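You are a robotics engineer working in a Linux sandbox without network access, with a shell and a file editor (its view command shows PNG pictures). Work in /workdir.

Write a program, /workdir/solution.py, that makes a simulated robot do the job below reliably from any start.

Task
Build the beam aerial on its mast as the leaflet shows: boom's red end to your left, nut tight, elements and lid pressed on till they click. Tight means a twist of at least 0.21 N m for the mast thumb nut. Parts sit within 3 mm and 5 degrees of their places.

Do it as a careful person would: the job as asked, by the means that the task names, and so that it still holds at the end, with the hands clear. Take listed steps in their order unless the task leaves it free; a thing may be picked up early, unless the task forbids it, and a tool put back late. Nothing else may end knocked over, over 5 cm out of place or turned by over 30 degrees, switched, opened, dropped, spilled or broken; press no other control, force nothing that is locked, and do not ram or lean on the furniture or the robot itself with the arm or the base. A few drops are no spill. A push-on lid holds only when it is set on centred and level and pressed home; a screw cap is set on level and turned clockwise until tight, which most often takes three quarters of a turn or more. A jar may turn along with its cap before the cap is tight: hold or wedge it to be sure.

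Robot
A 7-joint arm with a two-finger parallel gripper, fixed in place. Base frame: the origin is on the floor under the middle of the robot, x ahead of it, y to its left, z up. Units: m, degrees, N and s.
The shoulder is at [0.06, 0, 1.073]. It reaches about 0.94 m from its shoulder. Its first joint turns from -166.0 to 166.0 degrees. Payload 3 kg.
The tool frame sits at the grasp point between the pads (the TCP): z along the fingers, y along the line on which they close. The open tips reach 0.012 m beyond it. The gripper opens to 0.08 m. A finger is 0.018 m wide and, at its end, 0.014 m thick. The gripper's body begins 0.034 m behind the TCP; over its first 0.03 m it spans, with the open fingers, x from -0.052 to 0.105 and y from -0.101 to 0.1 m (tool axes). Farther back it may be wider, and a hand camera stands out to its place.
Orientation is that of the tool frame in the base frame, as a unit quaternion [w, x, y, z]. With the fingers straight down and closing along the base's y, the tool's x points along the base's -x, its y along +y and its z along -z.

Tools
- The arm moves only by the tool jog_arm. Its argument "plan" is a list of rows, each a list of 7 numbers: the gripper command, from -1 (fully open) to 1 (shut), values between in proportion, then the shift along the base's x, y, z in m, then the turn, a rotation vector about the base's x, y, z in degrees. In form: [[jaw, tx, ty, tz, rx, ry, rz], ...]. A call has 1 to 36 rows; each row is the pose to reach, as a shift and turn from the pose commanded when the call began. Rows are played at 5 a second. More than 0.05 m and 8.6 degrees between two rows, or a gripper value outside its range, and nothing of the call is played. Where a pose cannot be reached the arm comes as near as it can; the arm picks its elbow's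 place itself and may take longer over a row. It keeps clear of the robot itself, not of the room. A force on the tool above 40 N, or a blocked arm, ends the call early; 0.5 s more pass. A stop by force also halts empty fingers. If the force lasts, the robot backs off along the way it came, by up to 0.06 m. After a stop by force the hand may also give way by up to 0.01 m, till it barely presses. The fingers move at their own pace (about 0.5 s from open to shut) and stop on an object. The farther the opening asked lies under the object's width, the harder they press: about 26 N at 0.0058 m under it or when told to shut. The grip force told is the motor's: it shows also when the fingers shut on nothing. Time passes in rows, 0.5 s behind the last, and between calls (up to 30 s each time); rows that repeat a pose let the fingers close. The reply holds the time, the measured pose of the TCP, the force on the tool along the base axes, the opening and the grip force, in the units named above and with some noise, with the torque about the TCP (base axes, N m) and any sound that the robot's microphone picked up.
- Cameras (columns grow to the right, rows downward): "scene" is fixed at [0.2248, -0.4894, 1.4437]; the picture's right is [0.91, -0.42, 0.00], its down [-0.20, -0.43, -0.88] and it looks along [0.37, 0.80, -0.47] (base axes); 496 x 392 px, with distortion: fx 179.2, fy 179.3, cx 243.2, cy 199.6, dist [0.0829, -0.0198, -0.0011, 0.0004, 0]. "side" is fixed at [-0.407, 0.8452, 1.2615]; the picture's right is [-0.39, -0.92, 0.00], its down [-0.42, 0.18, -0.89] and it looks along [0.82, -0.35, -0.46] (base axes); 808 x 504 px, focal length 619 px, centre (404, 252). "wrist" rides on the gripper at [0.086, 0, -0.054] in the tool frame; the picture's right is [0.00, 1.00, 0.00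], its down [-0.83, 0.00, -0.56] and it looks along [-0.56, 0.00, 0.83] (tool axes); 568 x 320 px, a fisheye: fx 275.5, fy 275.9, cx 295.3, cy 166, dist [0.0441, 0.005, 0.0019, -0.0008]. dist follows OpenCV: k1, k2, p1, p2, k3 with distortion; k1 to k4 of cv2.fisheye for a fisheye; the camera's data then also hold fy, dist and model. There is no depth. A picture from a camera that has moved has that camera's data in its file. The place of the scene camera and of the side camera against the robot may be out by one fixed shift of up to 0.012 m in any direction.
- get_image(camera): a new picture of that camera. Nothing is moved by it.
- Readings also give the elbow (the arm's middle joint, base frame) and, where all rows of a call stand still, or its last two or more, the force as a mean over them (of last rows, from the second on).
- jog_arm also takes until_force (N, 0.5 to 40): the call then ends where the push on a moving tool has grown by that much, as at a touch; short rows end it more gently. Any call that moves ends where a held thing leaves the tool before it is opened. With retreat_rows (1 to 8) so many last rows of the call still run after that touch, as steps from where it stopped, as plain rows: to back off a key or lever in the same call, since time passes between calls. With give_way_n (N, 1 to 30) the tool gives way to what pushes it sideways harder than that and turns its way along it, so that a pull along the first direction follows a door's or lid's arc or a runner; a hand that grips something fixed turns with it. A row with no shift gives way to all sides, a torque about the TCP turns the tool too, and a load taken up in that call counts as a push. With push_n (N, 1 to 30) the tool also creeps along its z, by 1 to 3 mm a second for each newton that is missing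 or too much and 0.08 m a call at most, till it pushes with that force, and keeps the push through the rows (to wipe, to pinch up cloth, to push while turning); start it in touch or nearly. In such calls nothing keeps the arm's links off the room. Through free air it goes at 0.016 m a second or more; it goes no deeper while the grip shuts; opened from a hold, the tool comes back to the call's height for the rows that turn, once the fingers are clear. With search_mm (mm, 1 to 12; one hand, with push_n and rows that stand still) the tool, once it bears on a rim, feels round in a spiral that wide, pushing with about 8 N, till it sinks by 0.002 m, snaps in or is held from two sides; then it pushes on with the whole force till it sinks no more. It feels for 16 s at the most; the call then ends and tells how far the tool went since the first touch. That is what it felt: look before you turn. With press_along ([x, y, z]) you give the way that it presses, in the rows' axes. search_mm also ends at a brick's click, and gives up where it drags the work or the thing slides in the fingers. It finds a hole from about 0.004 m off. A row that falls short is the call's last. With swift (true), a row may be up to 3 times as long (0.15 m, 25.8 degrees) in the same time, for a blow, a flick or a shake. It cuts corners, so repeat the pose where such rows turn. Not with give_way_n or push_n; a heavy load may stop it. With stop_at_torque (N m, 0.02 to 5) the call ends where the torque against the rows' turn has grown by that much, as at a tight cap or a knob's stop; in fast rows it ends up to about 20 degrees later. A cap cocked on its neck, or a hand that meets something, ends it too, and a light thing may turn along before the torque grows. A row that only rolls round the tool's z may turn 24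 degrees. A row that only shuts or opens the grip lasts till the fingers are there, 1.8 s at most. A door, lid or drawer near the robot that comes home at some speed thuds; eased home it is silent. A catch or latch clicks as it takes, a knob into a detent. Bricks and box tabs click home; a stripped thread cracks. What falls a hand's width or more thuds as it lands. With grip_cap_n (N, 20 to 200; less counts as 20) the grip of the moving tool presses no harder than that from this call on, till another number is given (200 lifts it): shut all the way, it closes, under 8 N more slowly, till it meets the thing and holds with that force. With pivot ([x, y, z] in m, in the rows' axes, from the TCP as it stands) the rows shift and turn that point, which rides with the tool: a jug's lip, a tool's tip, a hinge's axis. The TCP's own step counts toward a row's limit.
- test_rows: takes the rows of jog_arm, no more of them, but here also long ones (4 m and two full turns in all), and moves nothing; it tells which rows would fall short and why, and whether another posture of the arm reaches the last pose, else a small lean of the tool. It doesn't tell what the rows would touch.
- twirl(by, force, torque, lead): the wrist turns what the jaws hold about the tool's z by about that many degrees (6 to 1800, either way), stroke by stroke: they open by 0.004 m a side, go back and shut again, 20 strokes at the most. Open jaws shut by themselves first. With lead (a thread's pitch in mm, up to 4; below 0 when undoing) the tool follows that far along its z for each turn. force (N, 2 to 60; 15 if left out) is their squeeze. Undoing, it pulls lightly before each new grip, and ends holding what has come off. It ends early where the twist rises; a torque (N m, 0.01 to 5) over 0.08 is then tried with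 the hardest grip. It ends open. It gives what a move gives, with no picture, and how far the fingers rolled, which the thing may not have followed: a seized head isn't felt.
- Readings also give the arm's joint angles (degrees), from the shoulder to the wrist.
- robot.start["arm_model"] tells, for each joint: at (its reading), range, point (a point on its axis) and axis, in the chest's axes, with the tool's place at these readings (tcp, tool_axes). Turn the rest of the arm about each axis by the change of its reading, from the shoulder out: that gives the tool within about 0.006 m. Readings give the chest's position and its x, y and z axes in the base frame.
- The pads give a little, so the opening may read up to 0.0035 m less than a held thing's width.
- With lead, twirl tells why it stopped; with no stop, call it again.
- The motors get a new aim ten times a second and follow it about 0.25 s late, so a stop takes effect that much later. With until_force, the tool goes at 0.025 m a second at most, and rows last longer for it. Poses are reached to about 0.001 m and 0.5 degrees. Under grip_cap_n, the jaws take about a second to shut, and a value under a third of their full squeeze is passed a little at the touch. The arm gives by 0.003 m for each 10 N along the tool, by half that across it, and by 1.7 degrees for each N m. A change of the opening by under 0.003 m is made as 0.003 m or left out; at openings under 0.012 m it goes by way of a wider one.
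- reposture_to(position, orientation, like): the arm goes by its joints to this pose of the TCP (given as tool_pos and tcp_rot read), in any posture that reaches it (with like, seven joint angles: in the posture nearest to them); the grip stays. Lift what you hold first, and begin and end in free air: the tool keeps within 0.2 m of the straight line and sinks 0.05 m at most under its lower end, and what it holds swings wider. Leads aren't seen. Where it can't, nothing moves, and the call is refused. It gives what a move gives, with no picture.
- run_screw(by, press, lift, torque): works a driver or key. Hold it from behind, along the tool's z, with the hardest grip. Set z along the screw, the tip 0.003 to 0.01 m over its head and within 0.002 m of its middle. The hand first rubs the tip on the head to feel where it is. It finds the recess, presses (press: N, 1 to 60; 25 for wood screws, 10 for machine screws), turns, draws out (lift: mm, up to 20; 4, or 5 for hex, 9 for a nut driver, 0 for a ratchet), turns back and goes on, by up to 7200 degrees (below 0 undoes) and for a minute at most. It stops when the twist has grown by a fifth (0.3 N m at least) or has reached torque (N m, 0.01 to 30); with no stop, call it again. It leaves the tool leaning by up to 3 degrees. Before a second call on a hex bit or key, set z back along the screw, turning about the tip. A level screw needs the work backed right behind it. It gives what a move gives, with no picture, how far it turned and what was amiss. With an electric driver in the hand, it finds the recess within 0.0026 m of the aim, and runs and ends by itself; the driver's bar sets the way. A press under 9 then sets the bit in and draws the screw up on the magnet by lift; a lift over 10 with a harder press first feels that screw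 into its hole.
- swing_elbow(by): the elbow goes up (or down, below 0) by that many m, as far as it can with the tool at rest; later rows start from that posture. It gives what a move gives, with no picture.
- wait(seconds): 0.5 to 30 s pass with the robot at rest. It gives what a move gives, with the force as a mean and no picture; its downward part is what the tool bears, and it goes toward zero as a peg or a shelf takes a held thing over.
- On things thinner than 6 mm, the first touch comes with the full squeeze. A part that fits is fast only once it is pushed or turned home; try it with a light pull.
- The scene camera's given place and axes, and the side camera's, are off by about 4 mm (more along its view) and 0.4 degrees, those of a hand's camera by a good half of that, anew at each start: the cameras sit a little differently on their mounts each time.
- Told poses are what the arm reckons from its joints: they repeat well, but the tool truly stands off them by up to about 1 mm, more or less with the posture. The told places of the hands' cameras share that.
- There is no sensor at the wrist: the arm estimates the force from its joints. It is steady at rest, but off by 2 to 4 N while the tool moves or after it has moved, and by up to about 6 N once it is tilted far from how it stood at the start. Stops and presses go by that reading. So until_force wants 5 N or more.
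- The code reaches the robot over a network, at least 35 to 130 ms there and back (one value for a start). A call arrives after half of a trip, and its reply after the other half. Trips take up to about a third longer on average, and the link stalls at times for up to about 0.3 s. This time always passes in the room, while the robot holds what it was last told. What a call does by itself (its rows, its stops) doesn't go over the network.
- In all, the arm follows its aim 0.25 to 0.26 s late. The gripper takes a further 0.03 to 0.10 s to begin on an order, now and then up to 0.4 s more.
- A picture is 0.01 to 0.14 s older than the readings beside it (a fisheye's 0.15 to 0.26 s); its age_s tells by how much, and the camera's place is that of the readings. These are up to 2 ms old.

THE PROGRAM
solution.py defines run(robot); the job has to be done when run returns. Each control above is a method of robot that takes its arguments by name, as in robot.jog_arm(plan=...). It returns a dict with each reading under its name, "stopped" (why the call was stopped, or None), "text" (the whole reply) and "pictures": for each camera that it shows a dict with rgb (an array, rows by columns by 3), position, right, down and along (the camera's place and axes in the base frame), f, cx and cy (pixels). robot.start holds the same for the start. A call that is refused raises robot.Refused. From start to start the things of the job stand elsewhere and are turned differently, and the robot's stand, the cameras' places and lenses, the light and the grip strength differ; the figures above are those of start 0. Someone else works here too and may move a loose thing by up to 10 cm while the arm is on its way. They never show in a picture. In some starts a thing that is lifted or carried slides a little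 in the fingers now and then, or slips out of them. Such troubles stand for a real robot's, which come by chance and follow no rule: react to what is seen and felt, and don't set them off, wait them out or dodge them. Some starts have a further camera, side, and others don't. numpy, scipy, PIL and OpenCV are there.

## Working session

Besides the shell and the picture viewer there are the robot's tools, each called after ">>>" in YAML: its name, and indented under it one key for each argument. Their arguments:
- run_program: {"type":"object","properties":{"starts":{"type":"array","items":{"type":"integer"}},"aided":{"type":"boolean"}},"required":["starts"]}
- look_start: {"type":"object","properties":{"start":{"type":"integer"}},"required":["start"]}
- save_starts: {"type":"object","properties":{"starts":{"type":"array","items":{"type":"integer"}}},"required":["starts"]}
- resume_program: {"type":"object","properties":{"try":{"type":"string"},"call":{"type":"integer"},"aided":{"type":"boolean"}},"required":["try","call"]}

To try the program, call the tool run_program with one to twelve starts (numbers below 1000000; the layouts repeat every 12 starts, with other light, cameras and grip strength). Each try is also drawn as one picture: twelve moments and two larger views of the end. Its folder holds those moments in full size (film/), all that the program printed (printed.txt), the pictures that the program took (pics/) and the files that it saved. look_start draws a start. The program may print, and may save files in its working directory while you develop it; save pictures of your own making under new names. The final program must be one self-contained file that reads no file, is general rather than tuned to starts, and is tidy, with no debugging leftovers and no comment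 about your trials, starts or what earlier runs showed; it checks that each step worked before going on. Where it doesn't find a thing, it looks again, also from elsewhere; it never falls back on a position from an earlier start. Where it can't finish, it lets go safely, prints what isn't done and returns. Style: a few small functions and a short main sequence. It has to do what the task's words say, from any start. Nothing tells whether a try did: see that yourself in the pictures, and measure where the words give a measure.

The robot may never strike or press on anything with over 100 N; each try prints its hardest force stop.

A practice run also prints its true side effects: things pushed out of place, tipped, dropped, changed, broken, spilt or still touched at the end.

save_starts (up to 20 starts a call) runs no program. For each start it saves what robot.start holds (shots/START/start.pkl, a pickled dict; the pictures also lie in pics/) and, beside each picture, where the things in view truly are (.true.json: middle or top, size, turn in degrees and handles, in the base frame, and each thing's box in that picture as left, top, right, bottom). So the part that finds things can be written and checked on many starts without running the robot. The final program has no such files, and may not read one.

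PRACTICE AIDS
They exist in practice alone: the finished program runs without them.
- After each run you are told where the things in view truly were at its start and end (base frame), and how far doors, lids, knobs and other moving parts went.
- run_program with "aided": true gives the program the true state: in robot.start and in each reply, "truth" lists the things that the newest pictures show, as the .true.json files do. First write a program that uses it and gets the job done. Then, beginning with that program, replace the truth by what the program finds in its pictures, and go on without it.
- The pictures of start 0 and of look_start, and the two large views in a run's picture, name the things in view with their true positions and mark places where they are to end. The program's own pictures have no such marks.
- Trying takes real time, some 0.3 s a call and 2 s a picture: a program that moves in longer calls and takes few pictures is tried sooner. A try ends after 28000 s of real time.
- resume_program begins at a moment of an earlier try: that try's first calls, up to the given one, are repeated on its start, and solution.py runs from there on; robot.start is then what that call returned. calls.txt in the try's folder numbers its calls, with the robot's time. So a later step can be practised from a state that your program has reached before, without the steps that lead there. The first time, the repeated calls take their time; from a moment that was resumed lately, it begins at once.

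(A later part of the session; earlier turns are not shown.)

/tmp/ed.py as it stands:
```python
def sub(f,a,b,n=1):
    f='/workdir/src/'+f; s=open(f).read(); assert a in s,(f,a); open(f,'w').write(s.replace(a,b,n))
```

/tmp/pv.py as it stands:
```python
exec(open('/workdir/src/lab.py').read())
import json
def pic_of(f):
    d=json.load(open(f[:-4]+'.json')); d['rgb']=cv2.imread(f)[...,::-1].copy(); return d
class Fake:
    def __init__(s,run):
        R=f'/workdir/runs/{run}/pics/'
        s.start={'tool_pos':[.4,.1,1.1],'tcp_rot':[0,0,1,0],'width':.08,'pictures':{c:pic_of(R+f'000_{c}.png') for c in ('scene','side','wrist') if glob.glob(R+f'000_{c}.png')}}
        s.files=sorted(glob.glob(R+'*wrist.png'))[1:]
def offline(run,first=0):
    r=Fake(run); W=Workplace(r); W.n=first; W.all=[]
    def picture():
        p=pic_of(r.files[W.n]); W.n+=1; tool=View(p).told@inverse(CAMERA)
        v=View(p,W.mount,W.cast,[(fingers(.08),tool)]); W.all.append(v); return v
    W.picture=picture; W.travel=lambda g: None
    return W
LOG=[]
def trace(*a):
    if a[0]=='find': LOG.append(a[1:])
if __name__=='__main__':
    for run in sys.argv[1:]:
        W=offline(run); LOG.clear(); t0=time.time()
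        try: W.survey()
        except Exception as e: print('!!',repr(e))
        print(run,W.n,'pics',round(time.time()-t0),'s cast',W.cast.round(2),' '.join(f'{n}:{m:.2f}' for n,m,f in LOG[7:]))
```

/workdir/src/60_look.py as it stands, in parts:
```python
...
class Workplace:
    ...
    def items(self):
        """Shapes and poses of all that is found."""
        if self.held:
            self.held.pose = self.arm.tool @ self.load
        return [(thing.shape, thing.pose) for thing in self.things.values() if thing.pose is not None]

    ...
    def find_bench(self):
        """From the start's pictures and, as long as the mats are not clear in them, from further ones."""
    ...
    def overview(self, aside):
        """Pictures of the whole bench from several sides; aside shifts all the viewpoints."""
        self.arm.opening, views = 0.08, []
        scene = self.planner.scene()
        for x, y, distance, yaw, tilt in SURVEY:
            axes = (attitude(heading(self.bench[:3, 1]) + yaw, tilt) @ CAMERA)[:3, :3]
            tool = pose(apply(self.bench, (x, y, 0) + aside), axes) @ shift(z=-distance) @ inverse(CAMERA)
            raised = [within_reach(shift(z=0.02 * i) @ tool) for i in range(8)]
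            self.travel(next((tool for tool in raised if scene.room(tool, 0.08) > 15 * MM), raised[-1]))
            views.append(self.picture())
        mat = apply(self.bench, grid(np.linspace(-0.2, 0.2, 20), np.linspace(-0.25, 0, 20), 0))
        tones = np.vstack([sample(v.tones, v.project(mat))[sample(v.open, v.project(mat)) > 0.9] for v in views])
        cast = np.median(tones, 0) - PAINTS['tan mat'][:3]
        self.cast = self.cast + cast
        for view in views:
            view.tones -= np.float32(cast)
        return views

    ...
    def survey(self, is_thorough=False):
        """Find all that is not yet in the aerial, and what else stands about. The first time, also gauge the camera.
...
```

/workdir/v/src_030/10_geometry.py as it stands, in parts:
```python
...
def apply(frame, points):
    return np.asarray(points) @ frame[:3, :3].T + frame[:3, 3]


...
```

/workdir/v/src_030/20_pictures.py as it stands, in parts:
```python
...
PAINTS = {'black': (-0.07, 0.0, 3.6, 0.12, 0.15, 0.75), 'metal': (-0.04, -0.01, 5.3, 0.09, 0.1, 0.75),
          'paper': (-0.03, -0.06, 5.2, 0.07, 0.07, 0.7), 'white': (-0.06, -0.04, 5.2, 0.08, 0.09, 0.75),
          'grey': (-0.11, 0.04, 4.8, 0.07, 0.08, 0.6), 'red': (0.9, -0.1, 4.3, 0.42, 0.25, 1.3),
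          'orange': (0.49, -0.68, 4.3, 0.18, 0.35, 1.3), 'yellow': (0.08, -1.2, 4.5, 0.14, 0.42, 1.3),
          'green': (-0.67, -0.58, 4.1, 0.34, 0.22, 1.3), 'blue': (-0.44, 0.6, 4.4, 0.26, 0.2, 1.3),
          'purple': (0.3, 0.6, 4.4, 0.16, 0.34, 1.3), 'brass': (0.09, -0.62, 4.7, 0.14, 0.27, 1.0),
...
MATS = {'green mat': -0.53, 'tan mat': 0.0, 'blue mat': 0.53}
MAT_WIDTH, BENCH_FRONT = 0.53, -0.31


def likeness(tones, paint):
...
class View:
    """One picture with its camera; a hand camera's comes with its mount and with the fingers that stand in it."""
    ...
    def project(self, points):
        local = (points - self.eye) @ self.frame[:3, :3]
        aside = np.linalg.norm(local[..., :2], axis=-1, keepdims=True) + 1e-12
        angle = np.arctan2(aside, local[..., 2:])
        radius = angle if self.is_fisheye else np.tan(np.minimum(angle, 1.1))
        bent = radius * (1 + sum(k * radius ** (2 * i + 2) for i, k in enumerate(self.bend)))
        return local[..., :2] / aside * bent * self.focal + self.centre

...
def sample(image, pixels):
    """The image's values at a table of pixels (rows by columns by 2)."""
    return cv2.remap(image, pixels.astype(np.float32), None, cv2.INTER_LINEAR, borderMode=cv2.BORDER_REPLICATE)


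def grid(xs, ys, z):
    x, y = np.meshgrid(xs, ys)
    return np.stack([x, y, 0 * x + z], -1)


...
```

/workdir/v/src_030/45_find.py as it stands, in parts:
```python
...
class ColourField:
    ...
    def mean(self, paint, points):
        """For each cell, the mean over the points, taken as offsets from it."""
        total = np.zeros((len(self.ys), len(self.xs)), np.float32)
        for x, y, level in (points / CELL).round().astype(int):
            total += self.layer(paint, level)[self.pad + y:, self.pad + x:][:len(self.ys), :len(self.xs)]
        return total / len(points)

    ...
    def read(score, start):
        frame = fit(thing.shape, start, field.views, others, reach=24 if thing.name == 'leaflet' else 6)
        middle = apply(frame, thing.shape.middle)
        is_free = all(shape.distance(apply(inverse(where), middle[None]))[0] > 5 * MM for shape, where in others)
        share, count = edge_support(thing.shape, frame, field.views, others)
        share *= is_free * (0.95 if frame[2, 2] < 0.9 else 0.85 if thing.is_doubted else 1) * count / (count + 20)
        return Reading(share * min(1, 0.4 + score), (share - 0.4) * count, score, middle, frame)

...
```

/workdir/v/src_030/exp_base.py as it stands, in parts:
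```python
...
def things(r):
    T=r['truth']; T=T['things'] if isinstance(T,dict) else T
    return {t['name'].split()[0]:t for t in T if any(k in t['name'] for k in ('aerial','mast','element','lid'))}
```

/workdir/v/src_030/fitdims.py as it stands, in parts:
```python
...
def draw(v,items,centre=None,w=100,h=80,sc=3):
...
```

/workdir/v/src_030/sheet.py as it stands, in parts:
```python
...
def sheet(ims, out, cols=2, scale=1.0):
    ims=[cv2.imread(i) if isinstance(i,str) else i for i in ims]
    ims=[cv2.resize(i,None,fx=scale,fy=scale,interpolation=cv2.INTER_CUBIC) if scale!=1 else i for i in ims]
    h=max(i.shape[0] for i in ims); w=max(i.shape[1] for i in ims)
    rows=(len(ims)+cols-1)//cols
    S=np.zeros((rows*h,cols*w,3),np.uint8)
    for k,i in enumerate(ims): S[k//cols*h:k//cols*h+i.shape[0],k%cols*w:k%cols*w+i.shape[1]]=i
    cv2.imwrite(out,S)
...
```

```bash
cd /workdir; ls runs/030_start13265/pics | head -60; cat src/sheet.py; cat src/lab.py; export OMP_NUM_THREADS=1; python3 - <<'E'
import cv2,glob,numpy as np
fs=sorted(glob.glob('/workdir/runs/030_start13265/pics/*wrist.png'))[:9]
im=[cv2.imread(f) for f in fs]
cv2.imwrite('/tmp/o.png',np.vstack([np.hstack(im[i:i+3]) for i in (0,3,6)]))
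E
```

```text
000_scene.json
000_scene.png
000_side.json
000_side.png
000_wrist.json
000_wrist.png
004_wrist.json
004_wrist.png
007_wrist.json
007_wrist.png
011_wrist.json
011_wrist.png
015_wrist.json
015_wrist.png
018_wrist.json
018_wrist.png
022_wrist.json
022_wrist.png
026_wrist.json
026_wrist.png
030_wrist.json
030_wrist.png
034_wrist.json
034_wrist.png
038_wrist.json
038_wrist.png
041_wrist.json
041_wrist.png
045_wrist.json
045_wrist.png
049_wrist.json
049_wrist.png
052_wrist.json
052_wrist.png
056_wrist.json
056_wrist.png
060_wrist.json
060_wrist.png
064_wrist.json
064_wrist.png
067_wrist.json
067_wrist.png
071_wrist.json
071_wrist.png
074_wrist.json
074_wrist.png
078_wrist.json
078_wrist.png
081_wrist.json
081_wrist.png
085_wrist.json
085_wrist.png
088_wrist.json
088_wrist.png
094_wrist.json
094_wrist.png
097_wrist.json
097_wrist.png
101_wrist.json
101_wrist.png
import sys, cv2, numpy as np
def sheet(ims, out, cols=2, scale=1.0):
    ims=[cv2.imread(i) if isinstance(i,str) else i for i in ims]
    ims=[cv2.resize(i,None,fx=scale,fy=scale,interpolation=cv2.INTER_CUBIC) if scale!=1 else i for i in ims]
    h=max(i.shape[0] for i in ims); w=max(i.shape[1] for i in ims)
    rows=(len(ims)+cols-1)//cols
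    S=np.zeros((rows*h,cols*w,3),np.uint8)
    for k,i in enumerate(ims): S[k//cols*h:k//cols*h+i.shape[0],k%cols*w:k%cols*w+i.shape[1]]=i
    cv2.imwrite(out,S)
if __name__=='__main__':
    sheet(sys.argv[4:],sys.argv[1],int(sys.argv[2]),float(sys.argv[3]))
# offline helpers: exec the production pieces, load logs
import glob, pickle, sys, time
sys.path.insert(0,'/workdir/src')
for _f in sorted(glob.glob('/workdir/src/[0-9][0-9]_*.py')): exec(compile(open(_f).read(),_f,'exec'))
from sheet import sheet
np.set_printoptions(suppress=True,precision=3,linewidth=200)
def load(run):
    out=[]
    with open(f'/workdir/runs/{run}/log.pkl','rb') as f:
        while True:
            try: out.append(pickle.load(f))
            except Exception: return out
def views_of(log,cam='wrist'):
    V=[]; last=None
    for n,k,r in log:
        if 'tool_pos' in r: last=r
        if n=='get_image' and k['camera']==cam:
            tool=pose(last['tool_pos'],Rotation.from_quat(np.roll(last['tcp_rot'],-1)).as_matrix()); v=View(r['pictures'][cam],blockers=[(fingers(last['width']),tool)] if cam=='wrist' else ()); v.tool=tool; v.width=last['width']; v.truth=r.get('truth'); V.append(v)
    return V
def truth_of(log):
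    d={}
    for n,k,r in log:
        T=r.get('truth') or []
        for t in (T['things'] if isinstance(T,dict) else T): d[t['name']]=t
    return d
def bgr(v,g=.75): return (255*(v.rgb[...,::-1]/255.)**g).astype(np.uint8)
NAMES={'aerial boom':'boom','mast thumb nut':'nut','dipole lid':'lid','beam aerial leaflet':'leaflet'}
def truth_poses(T,things):
    P={}
    for k,t in T.items():
        n=NAMES.get(k,k.split()[0] if 'element' in k else None)
        if not n: continue
        th=things[n]; r=th.rests[1] if t['tilt']==90 and len(th.rests)>1 else th.rests[0]
        F=turn('z',t['yaw'])@r; c=np.array(t['centre']); m=apply(F,th.shape.middle)
        P[n]=shift(c[0]-m[0],c[1]-m[1],TABLE)@F
    return P
def draw(v,items,centre=None,w=284,h=160,sc=2):
    c=np.array([284,160]) if centre is None else v.project(np.array(centre))
    x0=int(np.clip(c[0]-w,0,v.rgb.shape[1]-2*w)); y0=int(np.clip(c[1]-h,0,v.rgb.shape[0]-2*h))
    im=cv2.resize(bgr(v)[y0:y0+2*h,x0:x0+2*w],None,fx=sc,fy=sc,interpolation=cv2.INTER_CUBIC)
    for sh,T in items:
        at=seen_outline(v,sh,T,items)[0]
        for q in (v.project(apply(T,at))-(x0,y0)+.5)*sc-.5: cv2.circle(im,(int(round(q[0])),int(round(q[1]))),1 if sc>2 else 0,(255,0,255),-1)
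    return im
def trace(*a): pass
def checkpoint(p): pass
def view_at(L,i,M=np.eye(4)):
    r=L[i-1][2]; tool=pose(r['tool_pos'],Rotation.from_quat(np.roll(r['tcp_rot'],-1)).as_matrix())
    v=View(L[i][2]['pictures']['wrist'],M,0,[(fingers(r['width']),tool)]); v.tool=tool; return v
def state(run,n): return pickle.load(open(f'/workdir/runs/{run}/state{n}.pkl','rb'))
def planner_at(run,n):
    _,bench,clutter,mount,cast,T=state(run,n); things=make_things()
    for k,(a,b) in T.items(): things[k].pose,things[k].is_loose=a,b
    return Planner(things,bench,clutter)
def states(run): return sorted(int(f.split('state')[-1][:-4]) for f in glob.glob(f'/workdir/runs/{run}/state*.pkl'))
```

View /tmp/o.png

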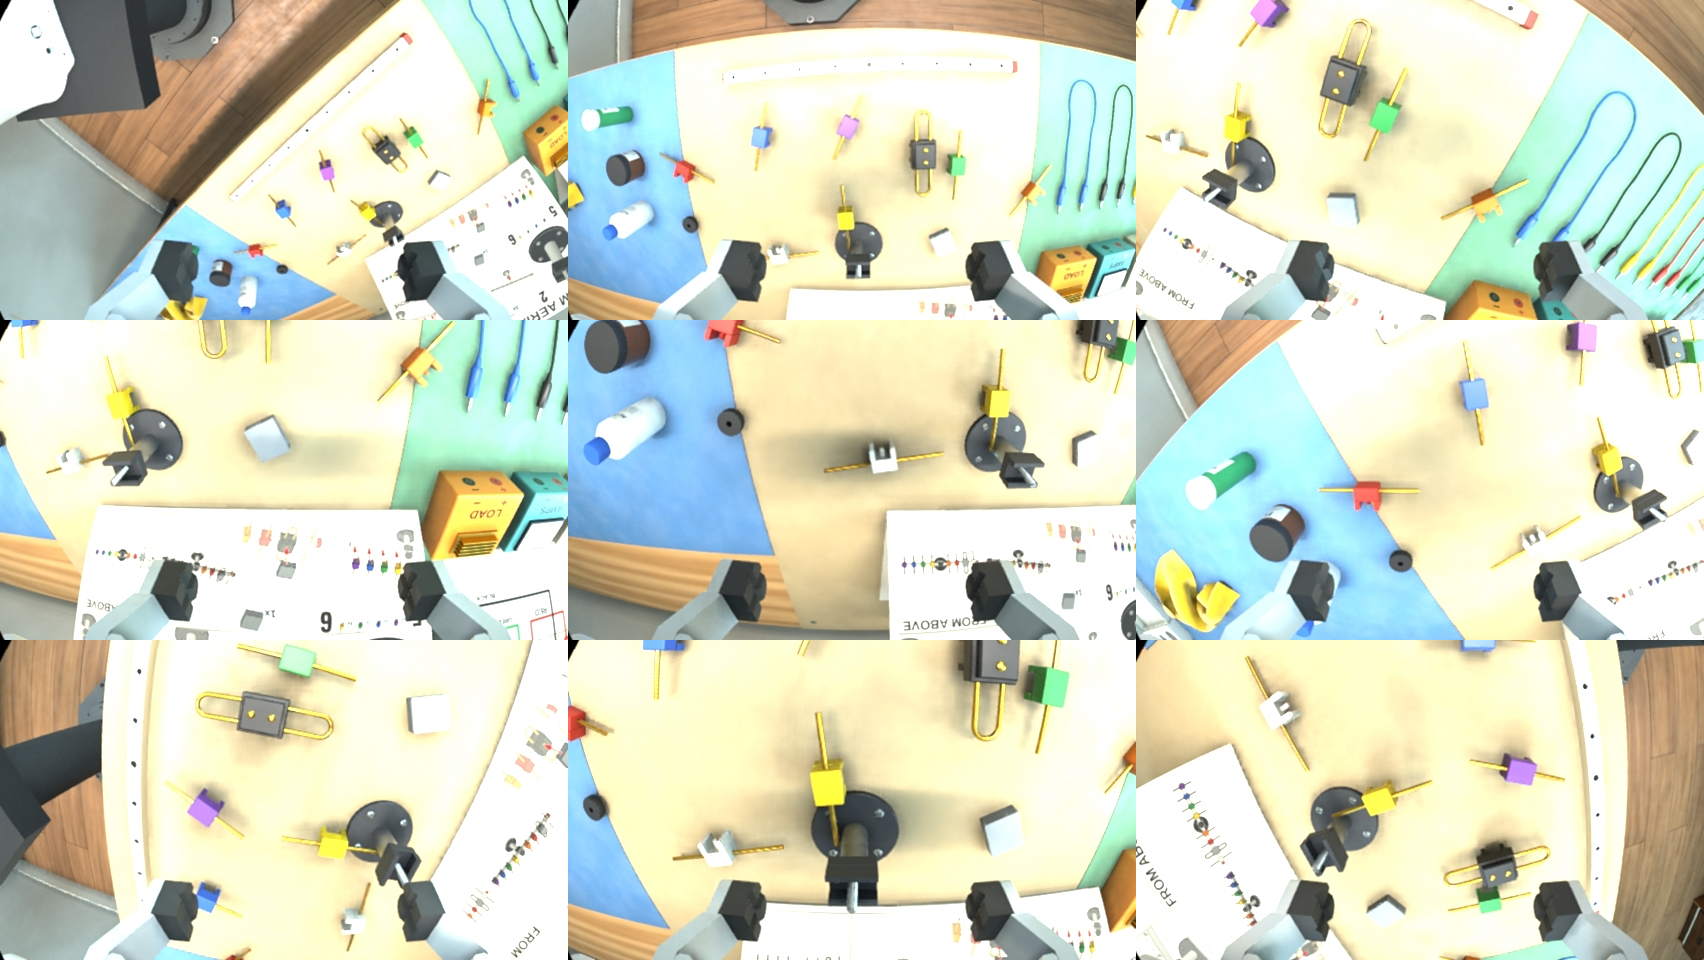

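```bash
cd /workdir; export OMP_NUM_THREADS=1 OPENBLAS_NUM_THREADS=1; cat > /tmp/oe.py <<'E'
import sys
sys.argv=sys.argv[:1]
src=open('/tmp/pv.py').read().split("if __name__")[0]
exec(src)
W=offline('030_start13265'); W.find_bench()
V=W.overview(np.zeros(3))
print(W.cast)
mat = apply(W.bench, grid(np.linspace(-0.2, 0.2, 20), np.linspace(-0.25, 0, 20), 0))
rgb=np.vstack([sample(v.rgb, v.project(mat))[sample(v.open, v.project(mat)) > 0.9] for v in V])
tones=np.vstack([sample(v.tones, v.project(mat))[sample(v.open, v.project(mat)) > 0.9] for v in V])+W.cast
print(len(rgb),(rgb.max(1)>250).mean(), np.percentile(rgb,[10,25,50,75,90],axis=0))
for t in (252,245,235):
    k=rgb.max(1)<t; print(t,k.mean(),np.median(tones[k],0)-PAINTS['tan mat'][:3])
v=V[0]
print(v.rgb[55:85:2,300].astype(int).tolist())
v=V[5]
print(v.rgb[150,110:160:2].astype(int).tolist())
E
python3 /tmp/oe.py; cat /tmp/e2.py; cat /tmp/ex2.py
```

```text
[-0.04   0.058  0.611]
2153 0.7905248490478403 [[189.929 183.932 141.616]
 [253.281 242.094 188.945]
 [254.781 254.543 212.512]
 [255.    255.    234.729]
 [255.    255.    250.246]]
252 0.2206223873664654 [ 0.006 -0.006  0.357]
245 0.18392940083604273 [0.001 0.    0.26 ]
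235 0.1532745006967023 [-0.01   0.021  0.115]
[[254, 254, 230], [255, 255, 249], [255, 255, 255], [255, 255, 255], [195, 191, 182], [182, 177, 164], [255, 255, 253], [254, 254, 254], [255, 255, 247], [255, 255, 227], [255, 255, 224], [254, 254, 223], [255, 255, 230], [255, 255, 233], [253, 254, 237]]
[[255, 255, 233], [254, 254, 232], [254, 254, 233], [255, 255, 232], [254, 254, 230], [254, 254, 228], [255, 255, 225], [254, 254, 221], [255, 255, 235], [255, 255, 253], [255, 255, 255], [255, 255, 255], [255, 255, 255], [255, 255, 255], [255, 254, 254], [255, 255, 242], [235, 219, 173], [227, 209, 162], [224, 206, 158], [255, 238, 189], [254, 244, 192], [255, 254, 202], [255, 255, 208], [254, 254, 216], [255, 255, 225]]
exec(open('/tmp/setlib.py').read())
for f in FILES:
    p,V,C,finds=load_set(f); out=[]; t0=time.time()
    def trace(_,name,merit,frame):
        if name=='mast' or name=='leaflet' or name not in C or C[name]['centre'][2]>.77: return
        if frame is None or merit<=.43: out.append(f'{name} low {merit:.2f} t{C[name]["tilt"]}'); return
        e=np.linalg.norm(apply(frame,p.things[name].shape.middle)[:2]-C[name]['centre'][:2])*1e3; t=np.degrees(np.arccos(np.clip(frame[2,2],-1,1)))
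        dy=heading(frame[:3,1])-90-C[name]['yaw']; dy=wrap(dy) if name=='boom' else wrap(2*dy)/2 if name!='nut' and t<5 else 0
        if e>4 or abs(t-C[name]['tilt'])>15 or abs(dy)>6: out.append(f'{name} WRONG {merit:.2f} {e:.0f}mm t{t:.0f} vs {C[name]["tilt"]} dyaw {dy:.0f}')
    p.search(V,[p.things[n] for n in p.things if n in finds and n not in ('mast','leaflet')],.43)
    if out: print(os.path.basename(f)[:-4],round(time.time()-t0),'; '.join(out),flush=True)
import glob,cv2,numpy as np
R=[]
for d in glob.glob('/workdir/shots/*')+['/workdir/runs/030_start13265','/workdir/runs/017_start23','/workdir/runs/027_start71']:
    im={c:cv2.imread(d+f'/pics/000_{c}.png') for c in ('wrist','scene')}
    if im['wrist'] is None: continue
    w=im['wrist'][20:220,100:480]; s=im['scene']
    R.append((round(float((w.max(2)>=253).mean()),2),int(np.percentile(w[...,1],75)),int(np.median(s[...,1])),d.split('/')[-1]))
R.sort(key=lambda r:r[1]); print(len(R)); print(R[:8]); print(R[-16:]); print(sorted(R)[-8:])
```

```bash
cd /workdir; export OMP_NUM_THREADS=1 OPENBLAS_NUM_THREADS=1; rm -rf /tmp/src0; cp -r src /tmp/src0; python3 - <<'E'
import sys; sys.path.insert(0,'/tmp')
from ed import sub
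sub('/workdir/src/60_look.py','''        tones = np.vstack([sample(v.tones, v.project(mat))[sample(v.open, v.project(mat)) > 0.9] for v in views])
        cast = np.median(tones, 0) - PAINTS['tan mat'][:3]
''','''        seen = np.vstack([sample(np.dstack([v.tones, v.rgb]), v.project(mat))[sample(v.open, v.project(mat)) > 0.9] for v in views])
        unclipped = seen[seen[:, 3:].max(1) <= max(BRIGHTEST, np.percentile(seen[:, 3:].max(1), 10))]
        cast = np.r_[np.median(unclipped[:, :2], 0), np.median(seen[:, 2])] - PAINTS['tan mat'][:3]
''')
sub('/workdir/src/20_pictures.py','''MAT_WIDTH, BENCH_FRONT = 0.53, -0.31
''','''MAT_WIDTH, BENCH_FRONT = 0.53, -0.31
BRIGHTEST = 250  # Above this a colour channel is clipped.
''')
E
cat /tmp/ed.py; cat /tmp/setlib.py; time python3 /tmp/pv.py 030_start13265; cat runs/030_start13265/printed.txt | head -20; ls runs/030_start13265
```

```text
def sub(f,a,b,n=1):
    f='/workdir/src/'+f; s=open(f).read(); assert a in s,(f,a); open(f,'w').write(s.replace(a,b,n))
exec(open('/workdir/src/lab.py').read())
import os
def load_set(f):
    buf,(n,bench,clutter,mount,cast,T),C,finds=pickle.load(open(f,'rb'))
    p=Workplace.__new__(Workplace); p.held=None; p.things=THINGS; p.bench,p.clutter,p.mount,p.cast=bench,clutter,mount,cast
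    for k,(x,y) in T.items(): p.things[k].pose,p.things[k].is_loose=x,y
    V=[]
    for r,pic in buf:
        tool=pose(r['tool_pos'],Rotation.from_quat(np.roll(r['tcp_rot'],-1)).as_matrix())
        V.append(View(pic,mount,cast,[(fingers(r['width']),tool)]))
    return p,V,C,finds
THINGS=make_things()
FILES=sorted(glob.glob('/tmp/set/*.pkl'))
if len(sys.argv)>1 and sys.argv[1] in '01': FILES=FILES[int(sys.argv[1])::2]
030_start13265 24 pics 114 s cast [-0.04  0.09  0.62] mast:0.51 leaflet:0.42 boom:0.17 white:0.16 black:0.12 red:0.64 orange:0.38 yellow:0.65 green:0.59 blue:0.00 purple:0.48 nut:0.85 lid:0.28 leaflet:0.39 boom:0.19 white:0.15 black:0.40 red:0.65 orange:0.33 yellow:0.64 green:0.60 blue:0.00 purple:0.57 nut:0.79 lid:0.29 leaflet:0.39 boom:0.20 white:0.15 black:0.37 red:0.64 orange:0.41 yellow:0.62 green:0.56 blue:0.00 purple:0.54 nut:0.82 lid:0.25
the boom part was not found; looking again
the boom part was not found; looking again
the boom part was not found; looking again
the boom part was not found; looking again
the boom part was not found; looking again
the boom part was not found; looking again
the boom part was not found; looking again
the boom part was not found; looking again
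Not mounted: boom, nut, white, black, red, orange, yellow, green, blue, purple, lid
calls.txt
film
film.png
pics
printed.txt
solution.pyTraceback (most recent call last):
  File "<stdin>", line 3, in <module>
  File "/tmp/ed.py", line 2, in sub
    f='/workdir/src/'+f; s=open(f).read(); assert a in s,(f,a); open(f,'w').write(s.replace(a,b,n))
                           ~~~~^^^
FileNotFoundError: [Errno 2] No such file or directory: '/workdir/src//workdir/src/60_look.py'

real	1m54.331s
user	1m53.605s
sys	0m0.696s
```

```bash
cd /workdir; export OMP_NUM_THREADS=1 OPENBLAS_NUM_THREADS=1; python3 - <<'E'
import sys; sys.path.insert(0,'/tmp')
from ed import sub
sub('60_look.py','''        tones = np.vstack([sample(v.tones, v.project(mat))[sample(v.open, v.project(mat)) > 0.9] for v in views])
        cast = np.median(tones, 0) - PAINTS['tan mat'][:3]
''','''        seen = np.vstack([sample(np.dstack([v.tones, v.rgb.max(2)]), v.project(mat))[sample(v.open, v.project(mat)) > 0.9] for v in views])
        unclipped = seen[seen[:, 3] <= max(BRIGHTEST, np.percentile(seen[:, 3], 10))]
        cast = np.r_[np.median(unclipped[:, :2], 0), np.median(seen[:, 2])] - PAINTS['tan mat'][:3]
''')
sub('20_pictures.py','''MAT_WIDTH, BENCH_FRONT = 0.53, -0.31
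''','''MAT_WIDTH, BENCH_FRONT = 0.53, -0.31
BRIGHTEST = 250  # Above this a colour channel is clipped.
''')
E
cat > /tmp/oe2.py <<'E'
import sys
K=float(sys.argv[1]); LO=float(sys.argv[2])
sys.argv=sys.argv[:1]
exec(open('/tmp/pv.py').read().split("if __name__")[0])
_i=View.__init__
def init(s,*a,**k):
    _i(s,*a,**k); s.rgb=s.rgb+K*np.clip((s.rgb-LO)/(255-LO),0,1)**2; 
View.__init__=init
BRIGHTEST=250+K*((250-LO)/(255-LO))**2
W=offline('030_start13265'); t0=time.time()
W.survey()
print(K,LO,W.n,'pics',round(time.time()-t0),'s cast',W.cast.round(2),'\n',' '.join(f'{n}:{m:.2f}'+('\n' if n=='lid' else '') for n,m,f in LOG))
pickle.dump({n:t.pose for n,t in W.things.items()},open(f'/tmp/oe_{K:.0f}.pkl','wb'))
it=W.items()
sheet([draw(v,it,sc=1) for v in W.all[:8]],f'/tmp/oe_{K:.0f}.png',3)
E
python3 /tmp/oe2.py 0 200 & python3 /tmp/oe2.py 80 200; wait
```

```text
0.0 200.0 24 pics 130 s cast [0.   0.   0.62] 
 black:0.35 red:0.50 orange:0.33 yellow:0.45 green:0.44 blue:0.14 purple:0.46 mast:0.59 leaflet:0.27 boom:0.23 white:0.41 black:0.46 red:0.65 orange:0.35 yellow:0.64 green:0.58 blue:0.14 purple:0.51 nut:0.84 lid:0.34
 leaflet:0.31 boom:0.28 white:0.35 black:0.50 red:0.67 orange:0.35 yellow:0.66 green:0.59 blue:0.42 purple:0.64 nut:0.79 lid:0.36
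 leaflet:0.26 boom:0.29 white:0.39 black:0.47 red:0.67 orange:0.39 yellow:0.61 green:0.53 blue:0.40 purple:0.61 nut:0.81 lid:0.45

80.0 200.0 24 pics 132 s cast [0.   0.   0.62] 
 black:0.35 red:0.50 orange:0.37 yellow:0.48 green:0.44 blue:0.15 purple:0.49 mast:0.59 leaflet:0.27 boom:0.41 white:0.46 black:0.47 red:0.65 orange:0.41 yellow:0.65 green:0.58 blue:0.16 purple:0.54 nut:0.81 lid:0.37
 leaflet:0.32 boom:0.45 white:0.40 black:0.51 red:0.67 orange:0.42 yellow:0.67 green:0.58 blue:0.39 purple:0.63 nut:0.76 lid:0.41
 leaflet:0.31 boom:0.43 white:0.43 black:0.48 red:0.66 orange:0.13 yellow:0.64 green:0.53 blue:0.37 purple:0.61 nut:0.79 lid:0.38
```

View /tmp/oe_80.png

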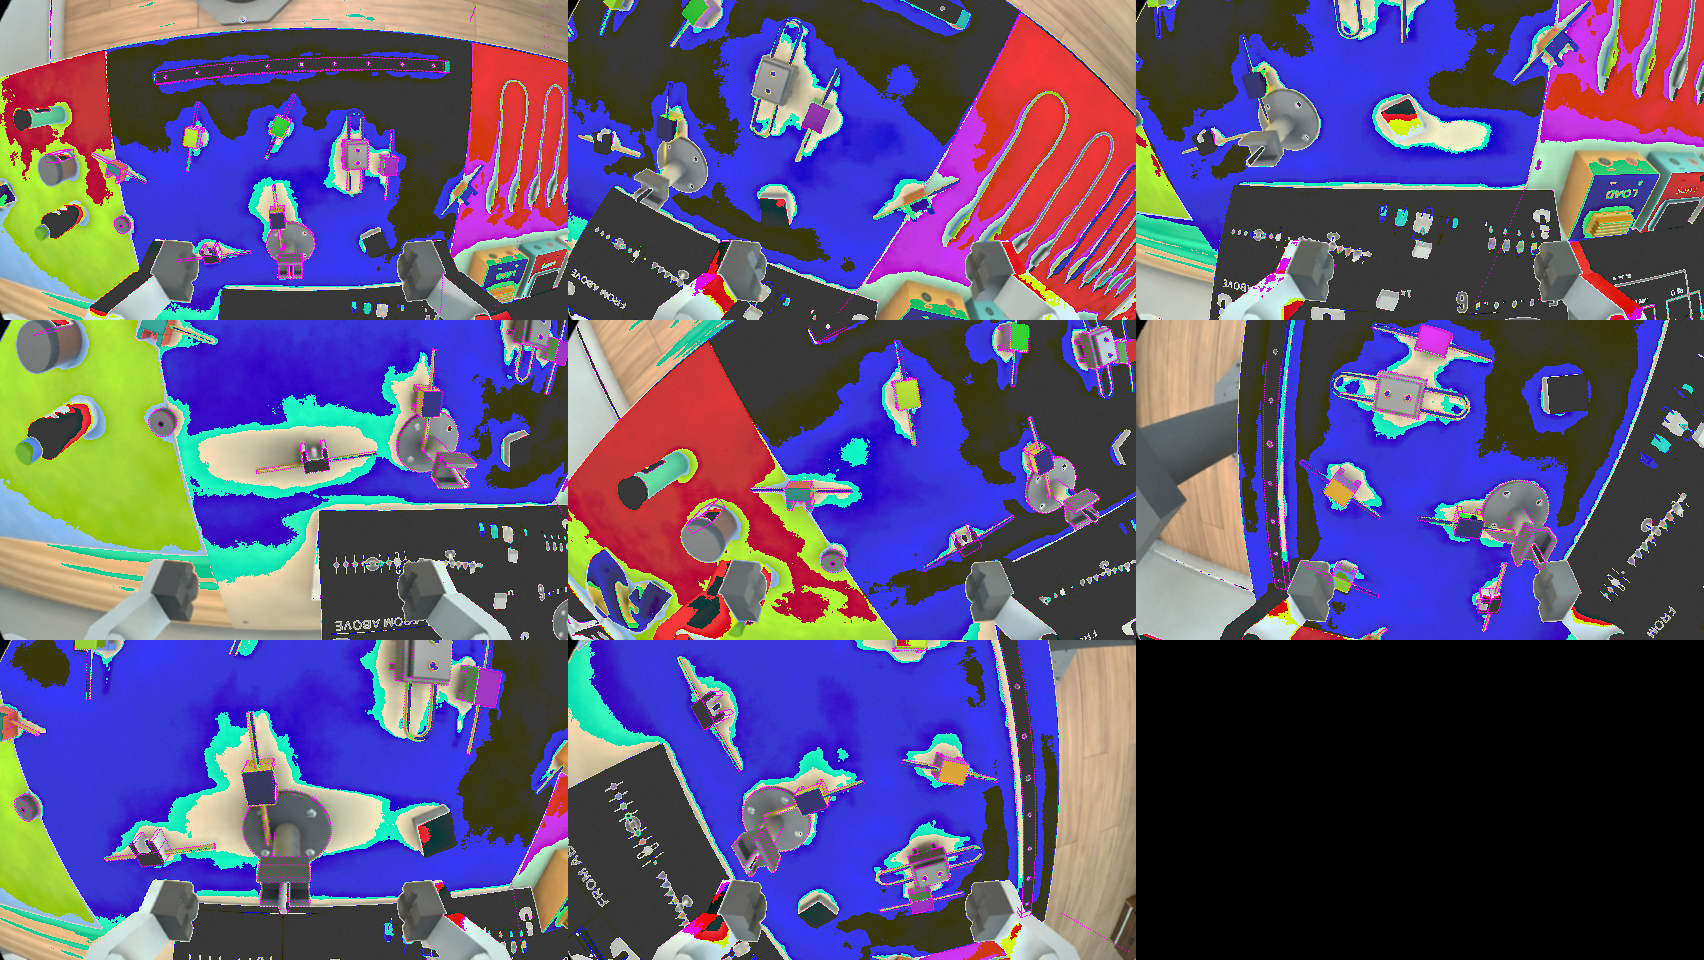

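```bash
cd /workdir; cat /tmp/sl.py; ls runs | sed 's/_.*//' | sort | uniq -c | tr '\n' ';'; echo; for d in runs/0{15,16,17,18,19,2,3}*; do [ -f $d/printed.txt ] && n=$(grep -c "slipped\|shifted" $d/printed.txt) && b=$(grep -c "boom" $d/printed.txt); echo -n "$(basename $d):$n/$b "; done; echo; grep -l "boom" runs/*/printed.txt | head -30; cat runs/030_start9921/printed.txt
```

```text
exec(open('/workdir/src/lab.py').read())
for run in sys.argv[1:]:
    try: tr=open(f'/workdir/runs/{run}/trace.txt').read().split('\n')
    except Exception: continue
    tl=[(i,l) for i,l in enumerate(tr) if 'TROUBLE' in l and 'cannot get' not in l]
    if not tl: continue
    L=load(run); B=inverse(state(run,states(run)[0])[1])
    for i,l in tl:
        n=int(l.split()[0]); mv=[x for x in tr[:i] if ' move ' in x][-1]; m=int(mv.split()[0]); name=mv.split()[3]
        key=[k for k,v in NAMES.items() if v==name]; key=key[0] if key else name+' '
        print(run,l,'|',mv[:60])
        last=None
        for j in range(m,min(n+6,len(L))):
            T=L[j][2].get('truth') or []
            for t in (T['things'] if isinstance(T,dict) else T):
                if t['name'].startswith(key) and 'test' not in t['name']:
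                    c=apply(B,np.array(t['centre']))*1e3
                    if last is None or np.linalg.norm(c-last)>3: print('    ',j,L[j][0],len(L[j][1].get('plan',[])),round(L[j][2].get('t',0),1),c.round(),t['yaw'],t['tilt'],'tool',(apply(B,np.array(L[j][2].get('tool_pos',(0,0,0))))*1e3).round()); last=c
      1 002;      1 003;      1 004;      1 005;      1 006;      1 007;     12 009;      2 010;      1 011;      1 012;      1 013;      1 014;      6 015;      6 016;      8 017;      1 018;      2 019;      1 020;      1 021;     12 022;     12 023;      8 024;      4 025;     10 026;     12 027;      4 028;      6 029;     12 030;
015_start0:0/ 015_start1:0/ 015_start2:0/ 015_start3:0/ 015_start4:0/ 015_start5:2/0 016_start0:2/0 016_start3:1/0 016_start4:1/0 016_start5:1/0 016_start7:0/0 016_start8:3/0 017_start10:1/0 017_start13:0/0 017_start14:6/0 017_start16:0/0 017_start20:0/0 017_start23:1/0 017_start6:2/0 017_start9:0/0 018_start13:0/0 019_start0:0/0 019_start6:0/0 020_start14:0/0 021_start4:0/0 022_start24:0/0 022_start25:0/0 022_start26:0/0 022_start27:3/0 022_start28:0/0 022_start29:0/0 022_start30:0/0 022_start31:0/0 022_start32:0/0 022_start33:0/0 022_start34:0/0 022_start35:3/0 023_start36:0/0 023_start37:0/0 023_start38:0/0 023_start39:0/0 023_start40:0/0 023_start41:0/0 023_start42:0/0 023_start43:0/0 023_start44:0/0 023_start45:3/0 023_start46:0/0 023_start47:0/0 024_start48:0/0 024_start49:0/0 024_start50:0/0 024_start51:6/0 024_start52:0/0 024_start53:0/0 024_start54:0/0 024_start55:0/0 025_start16:0/0 025_start39:0/0 025_start45:0/0 025_start51:0/0 026_start48:0/0 026_start49:0/0 026_start50:0/0 026_start53:0/0 026_start54:1/0 026_start55:0/0 026_start56:0/0 026_start57:0/0 026_start58:1/0 026_start59:0/0 027_start60:0/0 027_start61:0/0 027_start62:1/0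 027_start63:3/0 027_start64:1/0 027_start65:0/0 027_start66:0/0 027_start67:2/0 027_start68:2/0 027_start69:0/0 027_start70:1/0 027_start71:5/0 028_start63:1/0 028_start67:0/0 028_start68:4/0 028_start71:0/0 029_start54:0/0 029_start55:0/0 029_start56:0/0 029_start57:0/0 029_start58:0/0 029_start59:0/0 030_start1000:0/0 030_start11035:0/0 030_start12150:2/0 030_start13265:0/0 030_start2113:0/0 030_start3230:1/0 030_start4347:0/0 030_start5460:0/0 030_start6577:1/0 030_start7694:0/0 030_start8807:0/0 030_start9921:1/6 
runs/012_start11/printed.txt
runs/018_start13/printed.txt
runs/019_start0/printed.txt
runs/030_start13265/printed.txt
runs/030_start9921/printed.txt
the part slipped out of the fingers; looking again
the boom part has been moved; looking again
the hand met something on its way to the purple part; looking again
the hand met something on its way to the purple part; looking again
the hand cannot get at the boom part; looking again
the hand cannot get at the boom part; looking again
the hand cannot get at the boom part; looking again
the hand cannot get at the boom part; looking again
Not mounted: boom, nut, white, black, red, orange, yellow, green, blue, purple, lid
```

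```bash
cd /workdir; for d in runs/0*; do [ -f $d/calls.txt ] || continue; python3 - "$d" <<'E'
import sys,re
d=sys.argv[1]; L=open(d+'/calls.txt').read().splitlines()
tw=next((i for i,l in enumerate(L) if 'twirl' in l),None)
s=[i for i,l in enumerate(L) if 'left the tool' in l]
if s: print(d[5:],len(L),'twirl at',tw,'slips',s)
E
done; head -5 runs/030_start9921/calls.txt
```

```text
1 4.3 s jog_arm
2 5.5 s wait
3 5.6 s get_image
4 8.5 s jog_arm
5 9.7 s wait
```

```bash
cd /workdir; grep -h -B400 "TROUBLE.*slipped" runs/0*/trace.txt | awk '/ move /{m=$4} /TROUBLE.*slipped/{print m}' | sort | uniq -c; python3 - <<'E'
import cv2,glob,numpy as np
fs=sorted(glob.glob('/workdir/runs/030_start9921/pics/*wrist.png'))
print([f[-13:-10] for f in fs])
im=[cv2.imread(f) for f in fs[9:18]]
cv2.imwrite('/tmp/o.png',np.vstack([np.hstack(im[i:i+3]) for i in (0,3,6)]))
E
sed -n 25,60p runs/030_start9921/calls.txt | tr '\n' ';'
```

```text
      2 black
      1 blue
      2 green
     10 lid
      1 nut
      9 orange
      3 purple
      1 red
      2 white
      2 yellow
['000', '004', '007', '011', '015', '018', '022', '026', '030', '034', '040', '045', '052', '056', '062', '067', '074', '079', '085', '091', '098', '102', '107', '115', '119', '122', '125', '129', '132', '135', '139', '143', '146', '149', '153', '156', '159', '162', '166', '170', '173', '176', '179', '183', '186', '189', '192', '196', '201', '205', '213', '217', '222', '225', '228', '231', '235', '238', '241', '244', '248', '251', '254', '257', '260', '263', '267', '270', '274', '277', '280', '283', '286', '289', '292', '296', '300', '309', '312', '315', '318', '322', '325', '328', '331', '335', '344', '347', '350', '353', '356', '359', '363', '366', '370', '375', '379', '385', '389', '394', '398', '404', '408', '413',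 '418', '424', '428', '433', '437', '443', '449', '452', '455', '458', '461', '464', '467', '470', '474', '477', '480', '483', '486', '489', '492', '495', '499', '502', '505', '508', '511', '514', '517', '520', '526', '529', '532', '535', '538', '541', '544', '547', '553', '556', '559', '562', '565', '568', '571', '574']
25 71.4 s jog_arm;26 72.6 s wait;27 72.7 s get_image;28 74.2 s jog_arm;29 76.1 s jog_arm;30 77.8 s jog_arm;31 79.0 s wait;32 79.1 s get_image;33 80.7 s jog_arm;34 85.4 s jog_arm;35 86.5 s wait;36 86.7 s get_image;37 88.7 s jog_arm;38 90.8 s jog_arm;39 92.1 s jog_arm;40 93.3 s jog_arm;41 94.5 s wait;42 94.6 s get_image;43 103.6 s jog_arm;44 104.7 s wait;45 104.9 s get_image;46 106.6 s jog_arm;47 108.3 s jog_arm;48 109.5 s jog_arm;49 110.7 s wait;50 110.8 s get_image;51 112.4 s jog_arm;52 116.9 s jog_arm;53 118.0 s wait;54 118.1 s get_image;55 119.8 s jog_arm;56 122.0 s jog_arm;57 123.3 s jog_arm;58 124.7 s jog_arm;59 125.8 s wait;60 126.0 s get_image;
```

View /tmp/o.png

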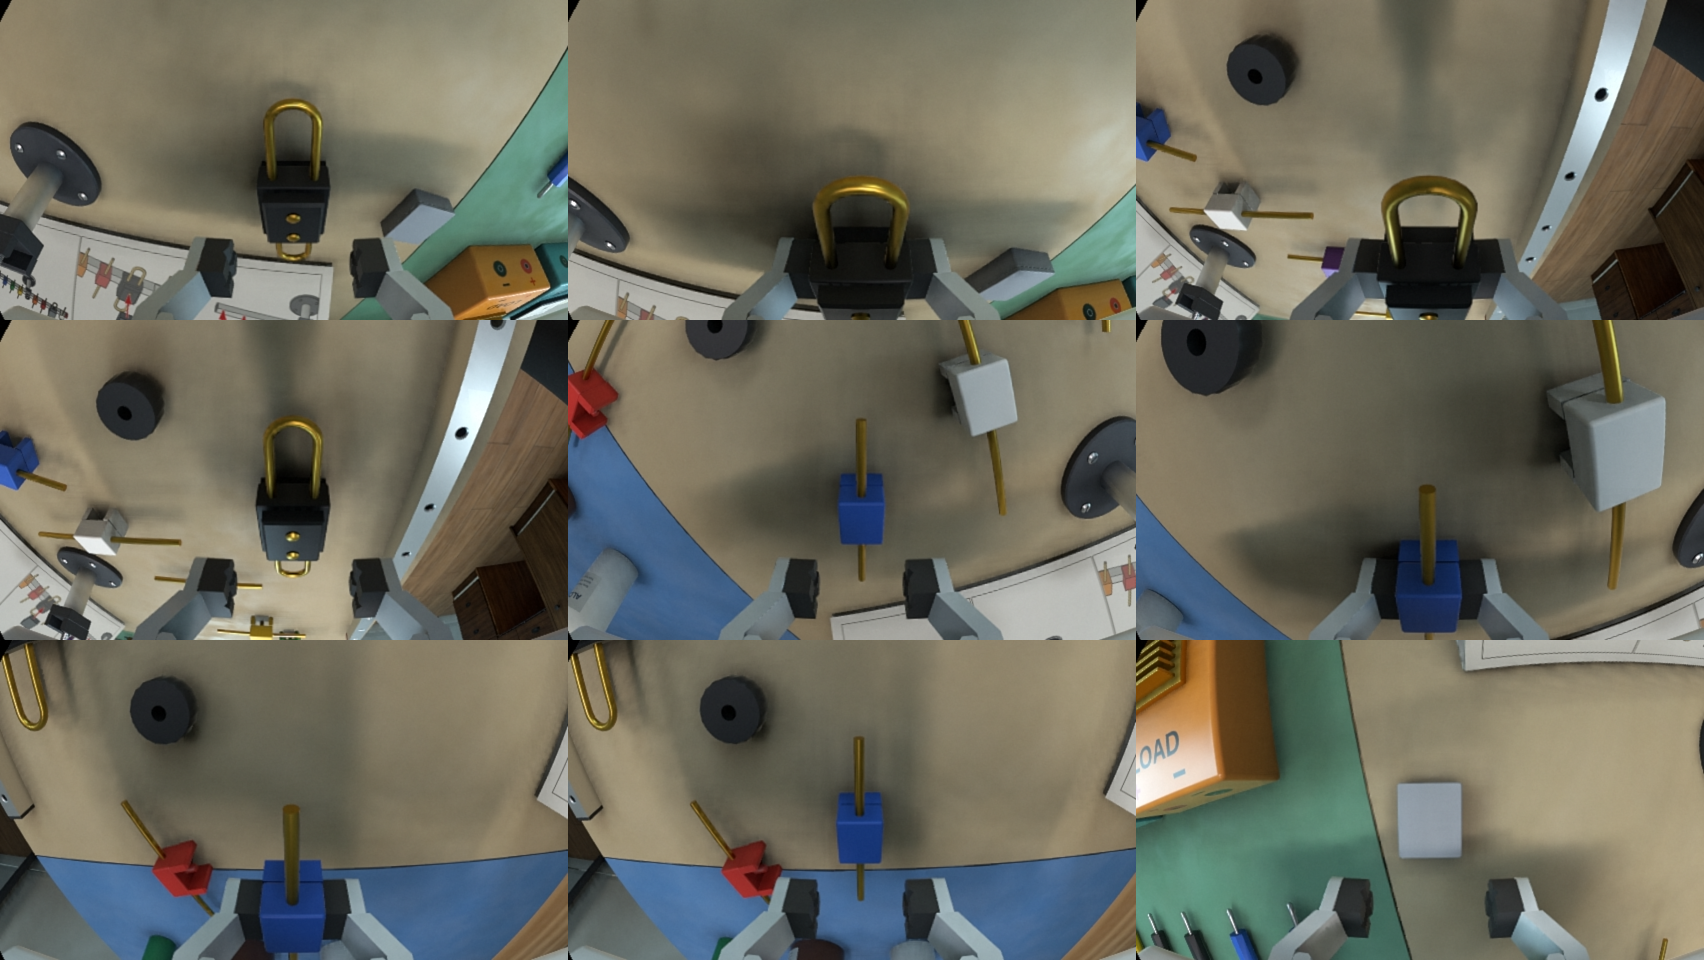

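```bash
cd /workdir; sed -n 95,122p runs/030_start9921/calls.txt | tr '\n' ';'; python3 - <<'E'
import cv2,glob,numpy as np
R='/workdir/runs/030_start9921/pics/'
im=[cv2.imread(R+f'{n}_wrist.png') for n in ('102','107','115','119','129','132','135','139','143')]
cv2.imwrite('/tmp/o.png',np.vstack([np.hstack(im[i:i+3]) for i in (0,3,6)]))
E
cat src/x_monkey.py src/dev_tail.py build.sh resume.sh
```

```text
95 191.9 s get_image;96 194.8 s jog_arm;97 195.9 s wait;98 196.1 s get_image;99 198.6 s jog_arm;100 199.7 s wait;101 199.8 s get_image;102 203.5 s jog_arm;103 204.7 s wait;104 204.8 s get_image;105 207.5 s jog_arm;106 208.6 s wait;107 208.7 s get_image;108 211.8 s jog_arm;109 213.0 s wait;110 213.1 s get_image;111 217.0 s jog_arm;112 218.1 s wait;113 218.2 s get_image;114 222.1 s jog_arm;115 223.2 s wait;116 223.4 s get_image;117 247.6 s jog_arm;118 248.7 s wait;119 248.9 s get_image;120 251.8 s jog_arm;121 252.9 s wait;122 253.0 s get_image;

# development only: drops chosen parts once, to practise the recovery
_take = take
_dropped = set()
def take(place, move):
    _take(place, move)
    arm, name = place.arm, move.thing.name
    rng = np.random.default_rng(int(abs(place.mount[0, 3]) * 1e9) + len(_dropped))
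    if name in _VICTIMS and name not in _dropped and move.mounts:
        _dropped.add(name)
        here = arm.tool
        y = apply(inverse(place.bench), here[:3, 3])[1]
        here = pose((np.clip(y, -0.22, -0.13) - y) * place.bench[:3, 1]) @ here
        if name == 'boom':
            options = [shift(z=0.045) @ here @ turn('x', s * rng.uniform(35, 60)) for s in rng.permutation([-1, 1])]
        else:
            options = [shift(z=rng.uniform(0.0, 0.03)) @ here @ turn('y', a) for a in (rng.uniform(55, 75), 55, 45, -40, 30)]
        goal = next((o for o in options if posture(o)[2] > 0.05 and lowest(o, 0.05) > TABLE + 0.012), options[-1])
        place.travel(goal)
        trace('MONKEY', name, goal)
        arm.opening = 0.07
        way = goal[:3, 2] * (1, 1, 0) * (0.0 if name == 'boom' else 0.025)
        spin = goal[:3, 1] * (0 if name == 'boom' else 6)
        arm.jog(STILL, (*way, *spin), (*way, *spin))
        place.held = None
        arm.move(shift(z=0.05) @ arm.tool)
        raise Trouble('monkey dropped the ' + name)
_VICTIMS = 'nut', 'lid', 'black'


# ---- development only: record all calls
import pickle as _pickle, traceback as _tb, os as _os, time as _time
np.set_printoptions(suppress=True, precision=1, linewidth=200)
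class _Rec:
    def __init__(s, robot):
        s._r = robot; s.start = robot.start; s.Refused = robot.Refused; s._f = open('log.pkl', 'wb'); s._n = 0; s.t = 0
        _pickle.dump(('start', {}, robot.start), s._f)
    def __getattr__(s, name):
        def call(**k):
            r = getattr(s._r, name)(**k); s._n += 1; s.t = r.get('t', s.t)
            _pickle.dump((name, k, r), s._f); s._f.flush(); return r
        return call
def _show(a):
    if isinstance(a, np.ndarray) and a.shape == (4, 4):
        return f'{a[:3, 3] * 1e3}{Rotation.from_matrix(a[:3, :3]).as_rotvec(degrees=True)}'
    if isinstance(a, Move):
        lean = lambda T: round(np.degrees(np.arcsin((T @ a.grip.tool)[2, 0])))
        return f"{a.thing.name} {'MOUNT' if a.mounts else 'rest'} {a.thing.rest} lean {lean(a.thing.pose)} {lean(a.goal)} w{a.grip.width * 1e3:.0f} a{a.grip.area} open {a.pick.opening * 1e3:.0f} {a.place.opening * 1e3:.0f} cost {a.pick.cost:.1f} {a.place.cost:.1f}"
    if isinstance(a, float): return f'{a * 1e3:.1f}mm' if abs(a) < .06 else f'{a:.2f}'
    return str(a)
def trace(*a):
    with open('trace.txt', 'a') as f: print(_rec._n, round(_rec.t), *map(_show, a), file=f)
def checkpoint(p):
    _pickle.dump((_rec._n, p.bench, p.clutter, p.mount, p.cast, {n: (t.pose, t.is_loose) for n, t in p.things.items()}), open(f'state{_rec._n}.pkl', 'wb'))
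def restore(p):
    if '_STATE' not in globals(): return False
    import base64
    _, p.bench, p.clutter, p.mount, p.cast, T = _pickle.loads(base64.b64decode(_STATE))
    for n, (a, b) in T.items(): p.things[n].pose, p.things[n].is_loose = a, b
    p.arm.opening = p.arm.reply['width']
    return True
_run = run
def run(robot):
    global _rec
    _rec = _Rec(robot)
    try: _run(_rec)
    except Exception: print(_tb.format_exc()[-700:])
#!/bin/bash
# build.sh [final] [extra files]: concatenates src/NN_*.py into solution.py; without "final" the recorder is appended
cd /workdir
if [ "$1" = final ]; then cat src/[0-9][0-9]_*.py | python3 src/strip.py > solution.py; else cat src/[0-9][0-9]_*.py "$@" src/dev_tail.py > solution.py; fi
python3 -m py_compile solution.py && wc -l solution.py
#!/bin/bash
# resume.sh RUN CALL [extra files]: builds solution.py with the state that RUN had at that call
cd /workdir; r=$1; c=$2; shift; shift
echo "_STATE = '$(base64 -w0 runs/$r/state$c.pkl)'" > /tmp/state.py; ./build.sh /tmp/state.py "$@"
```

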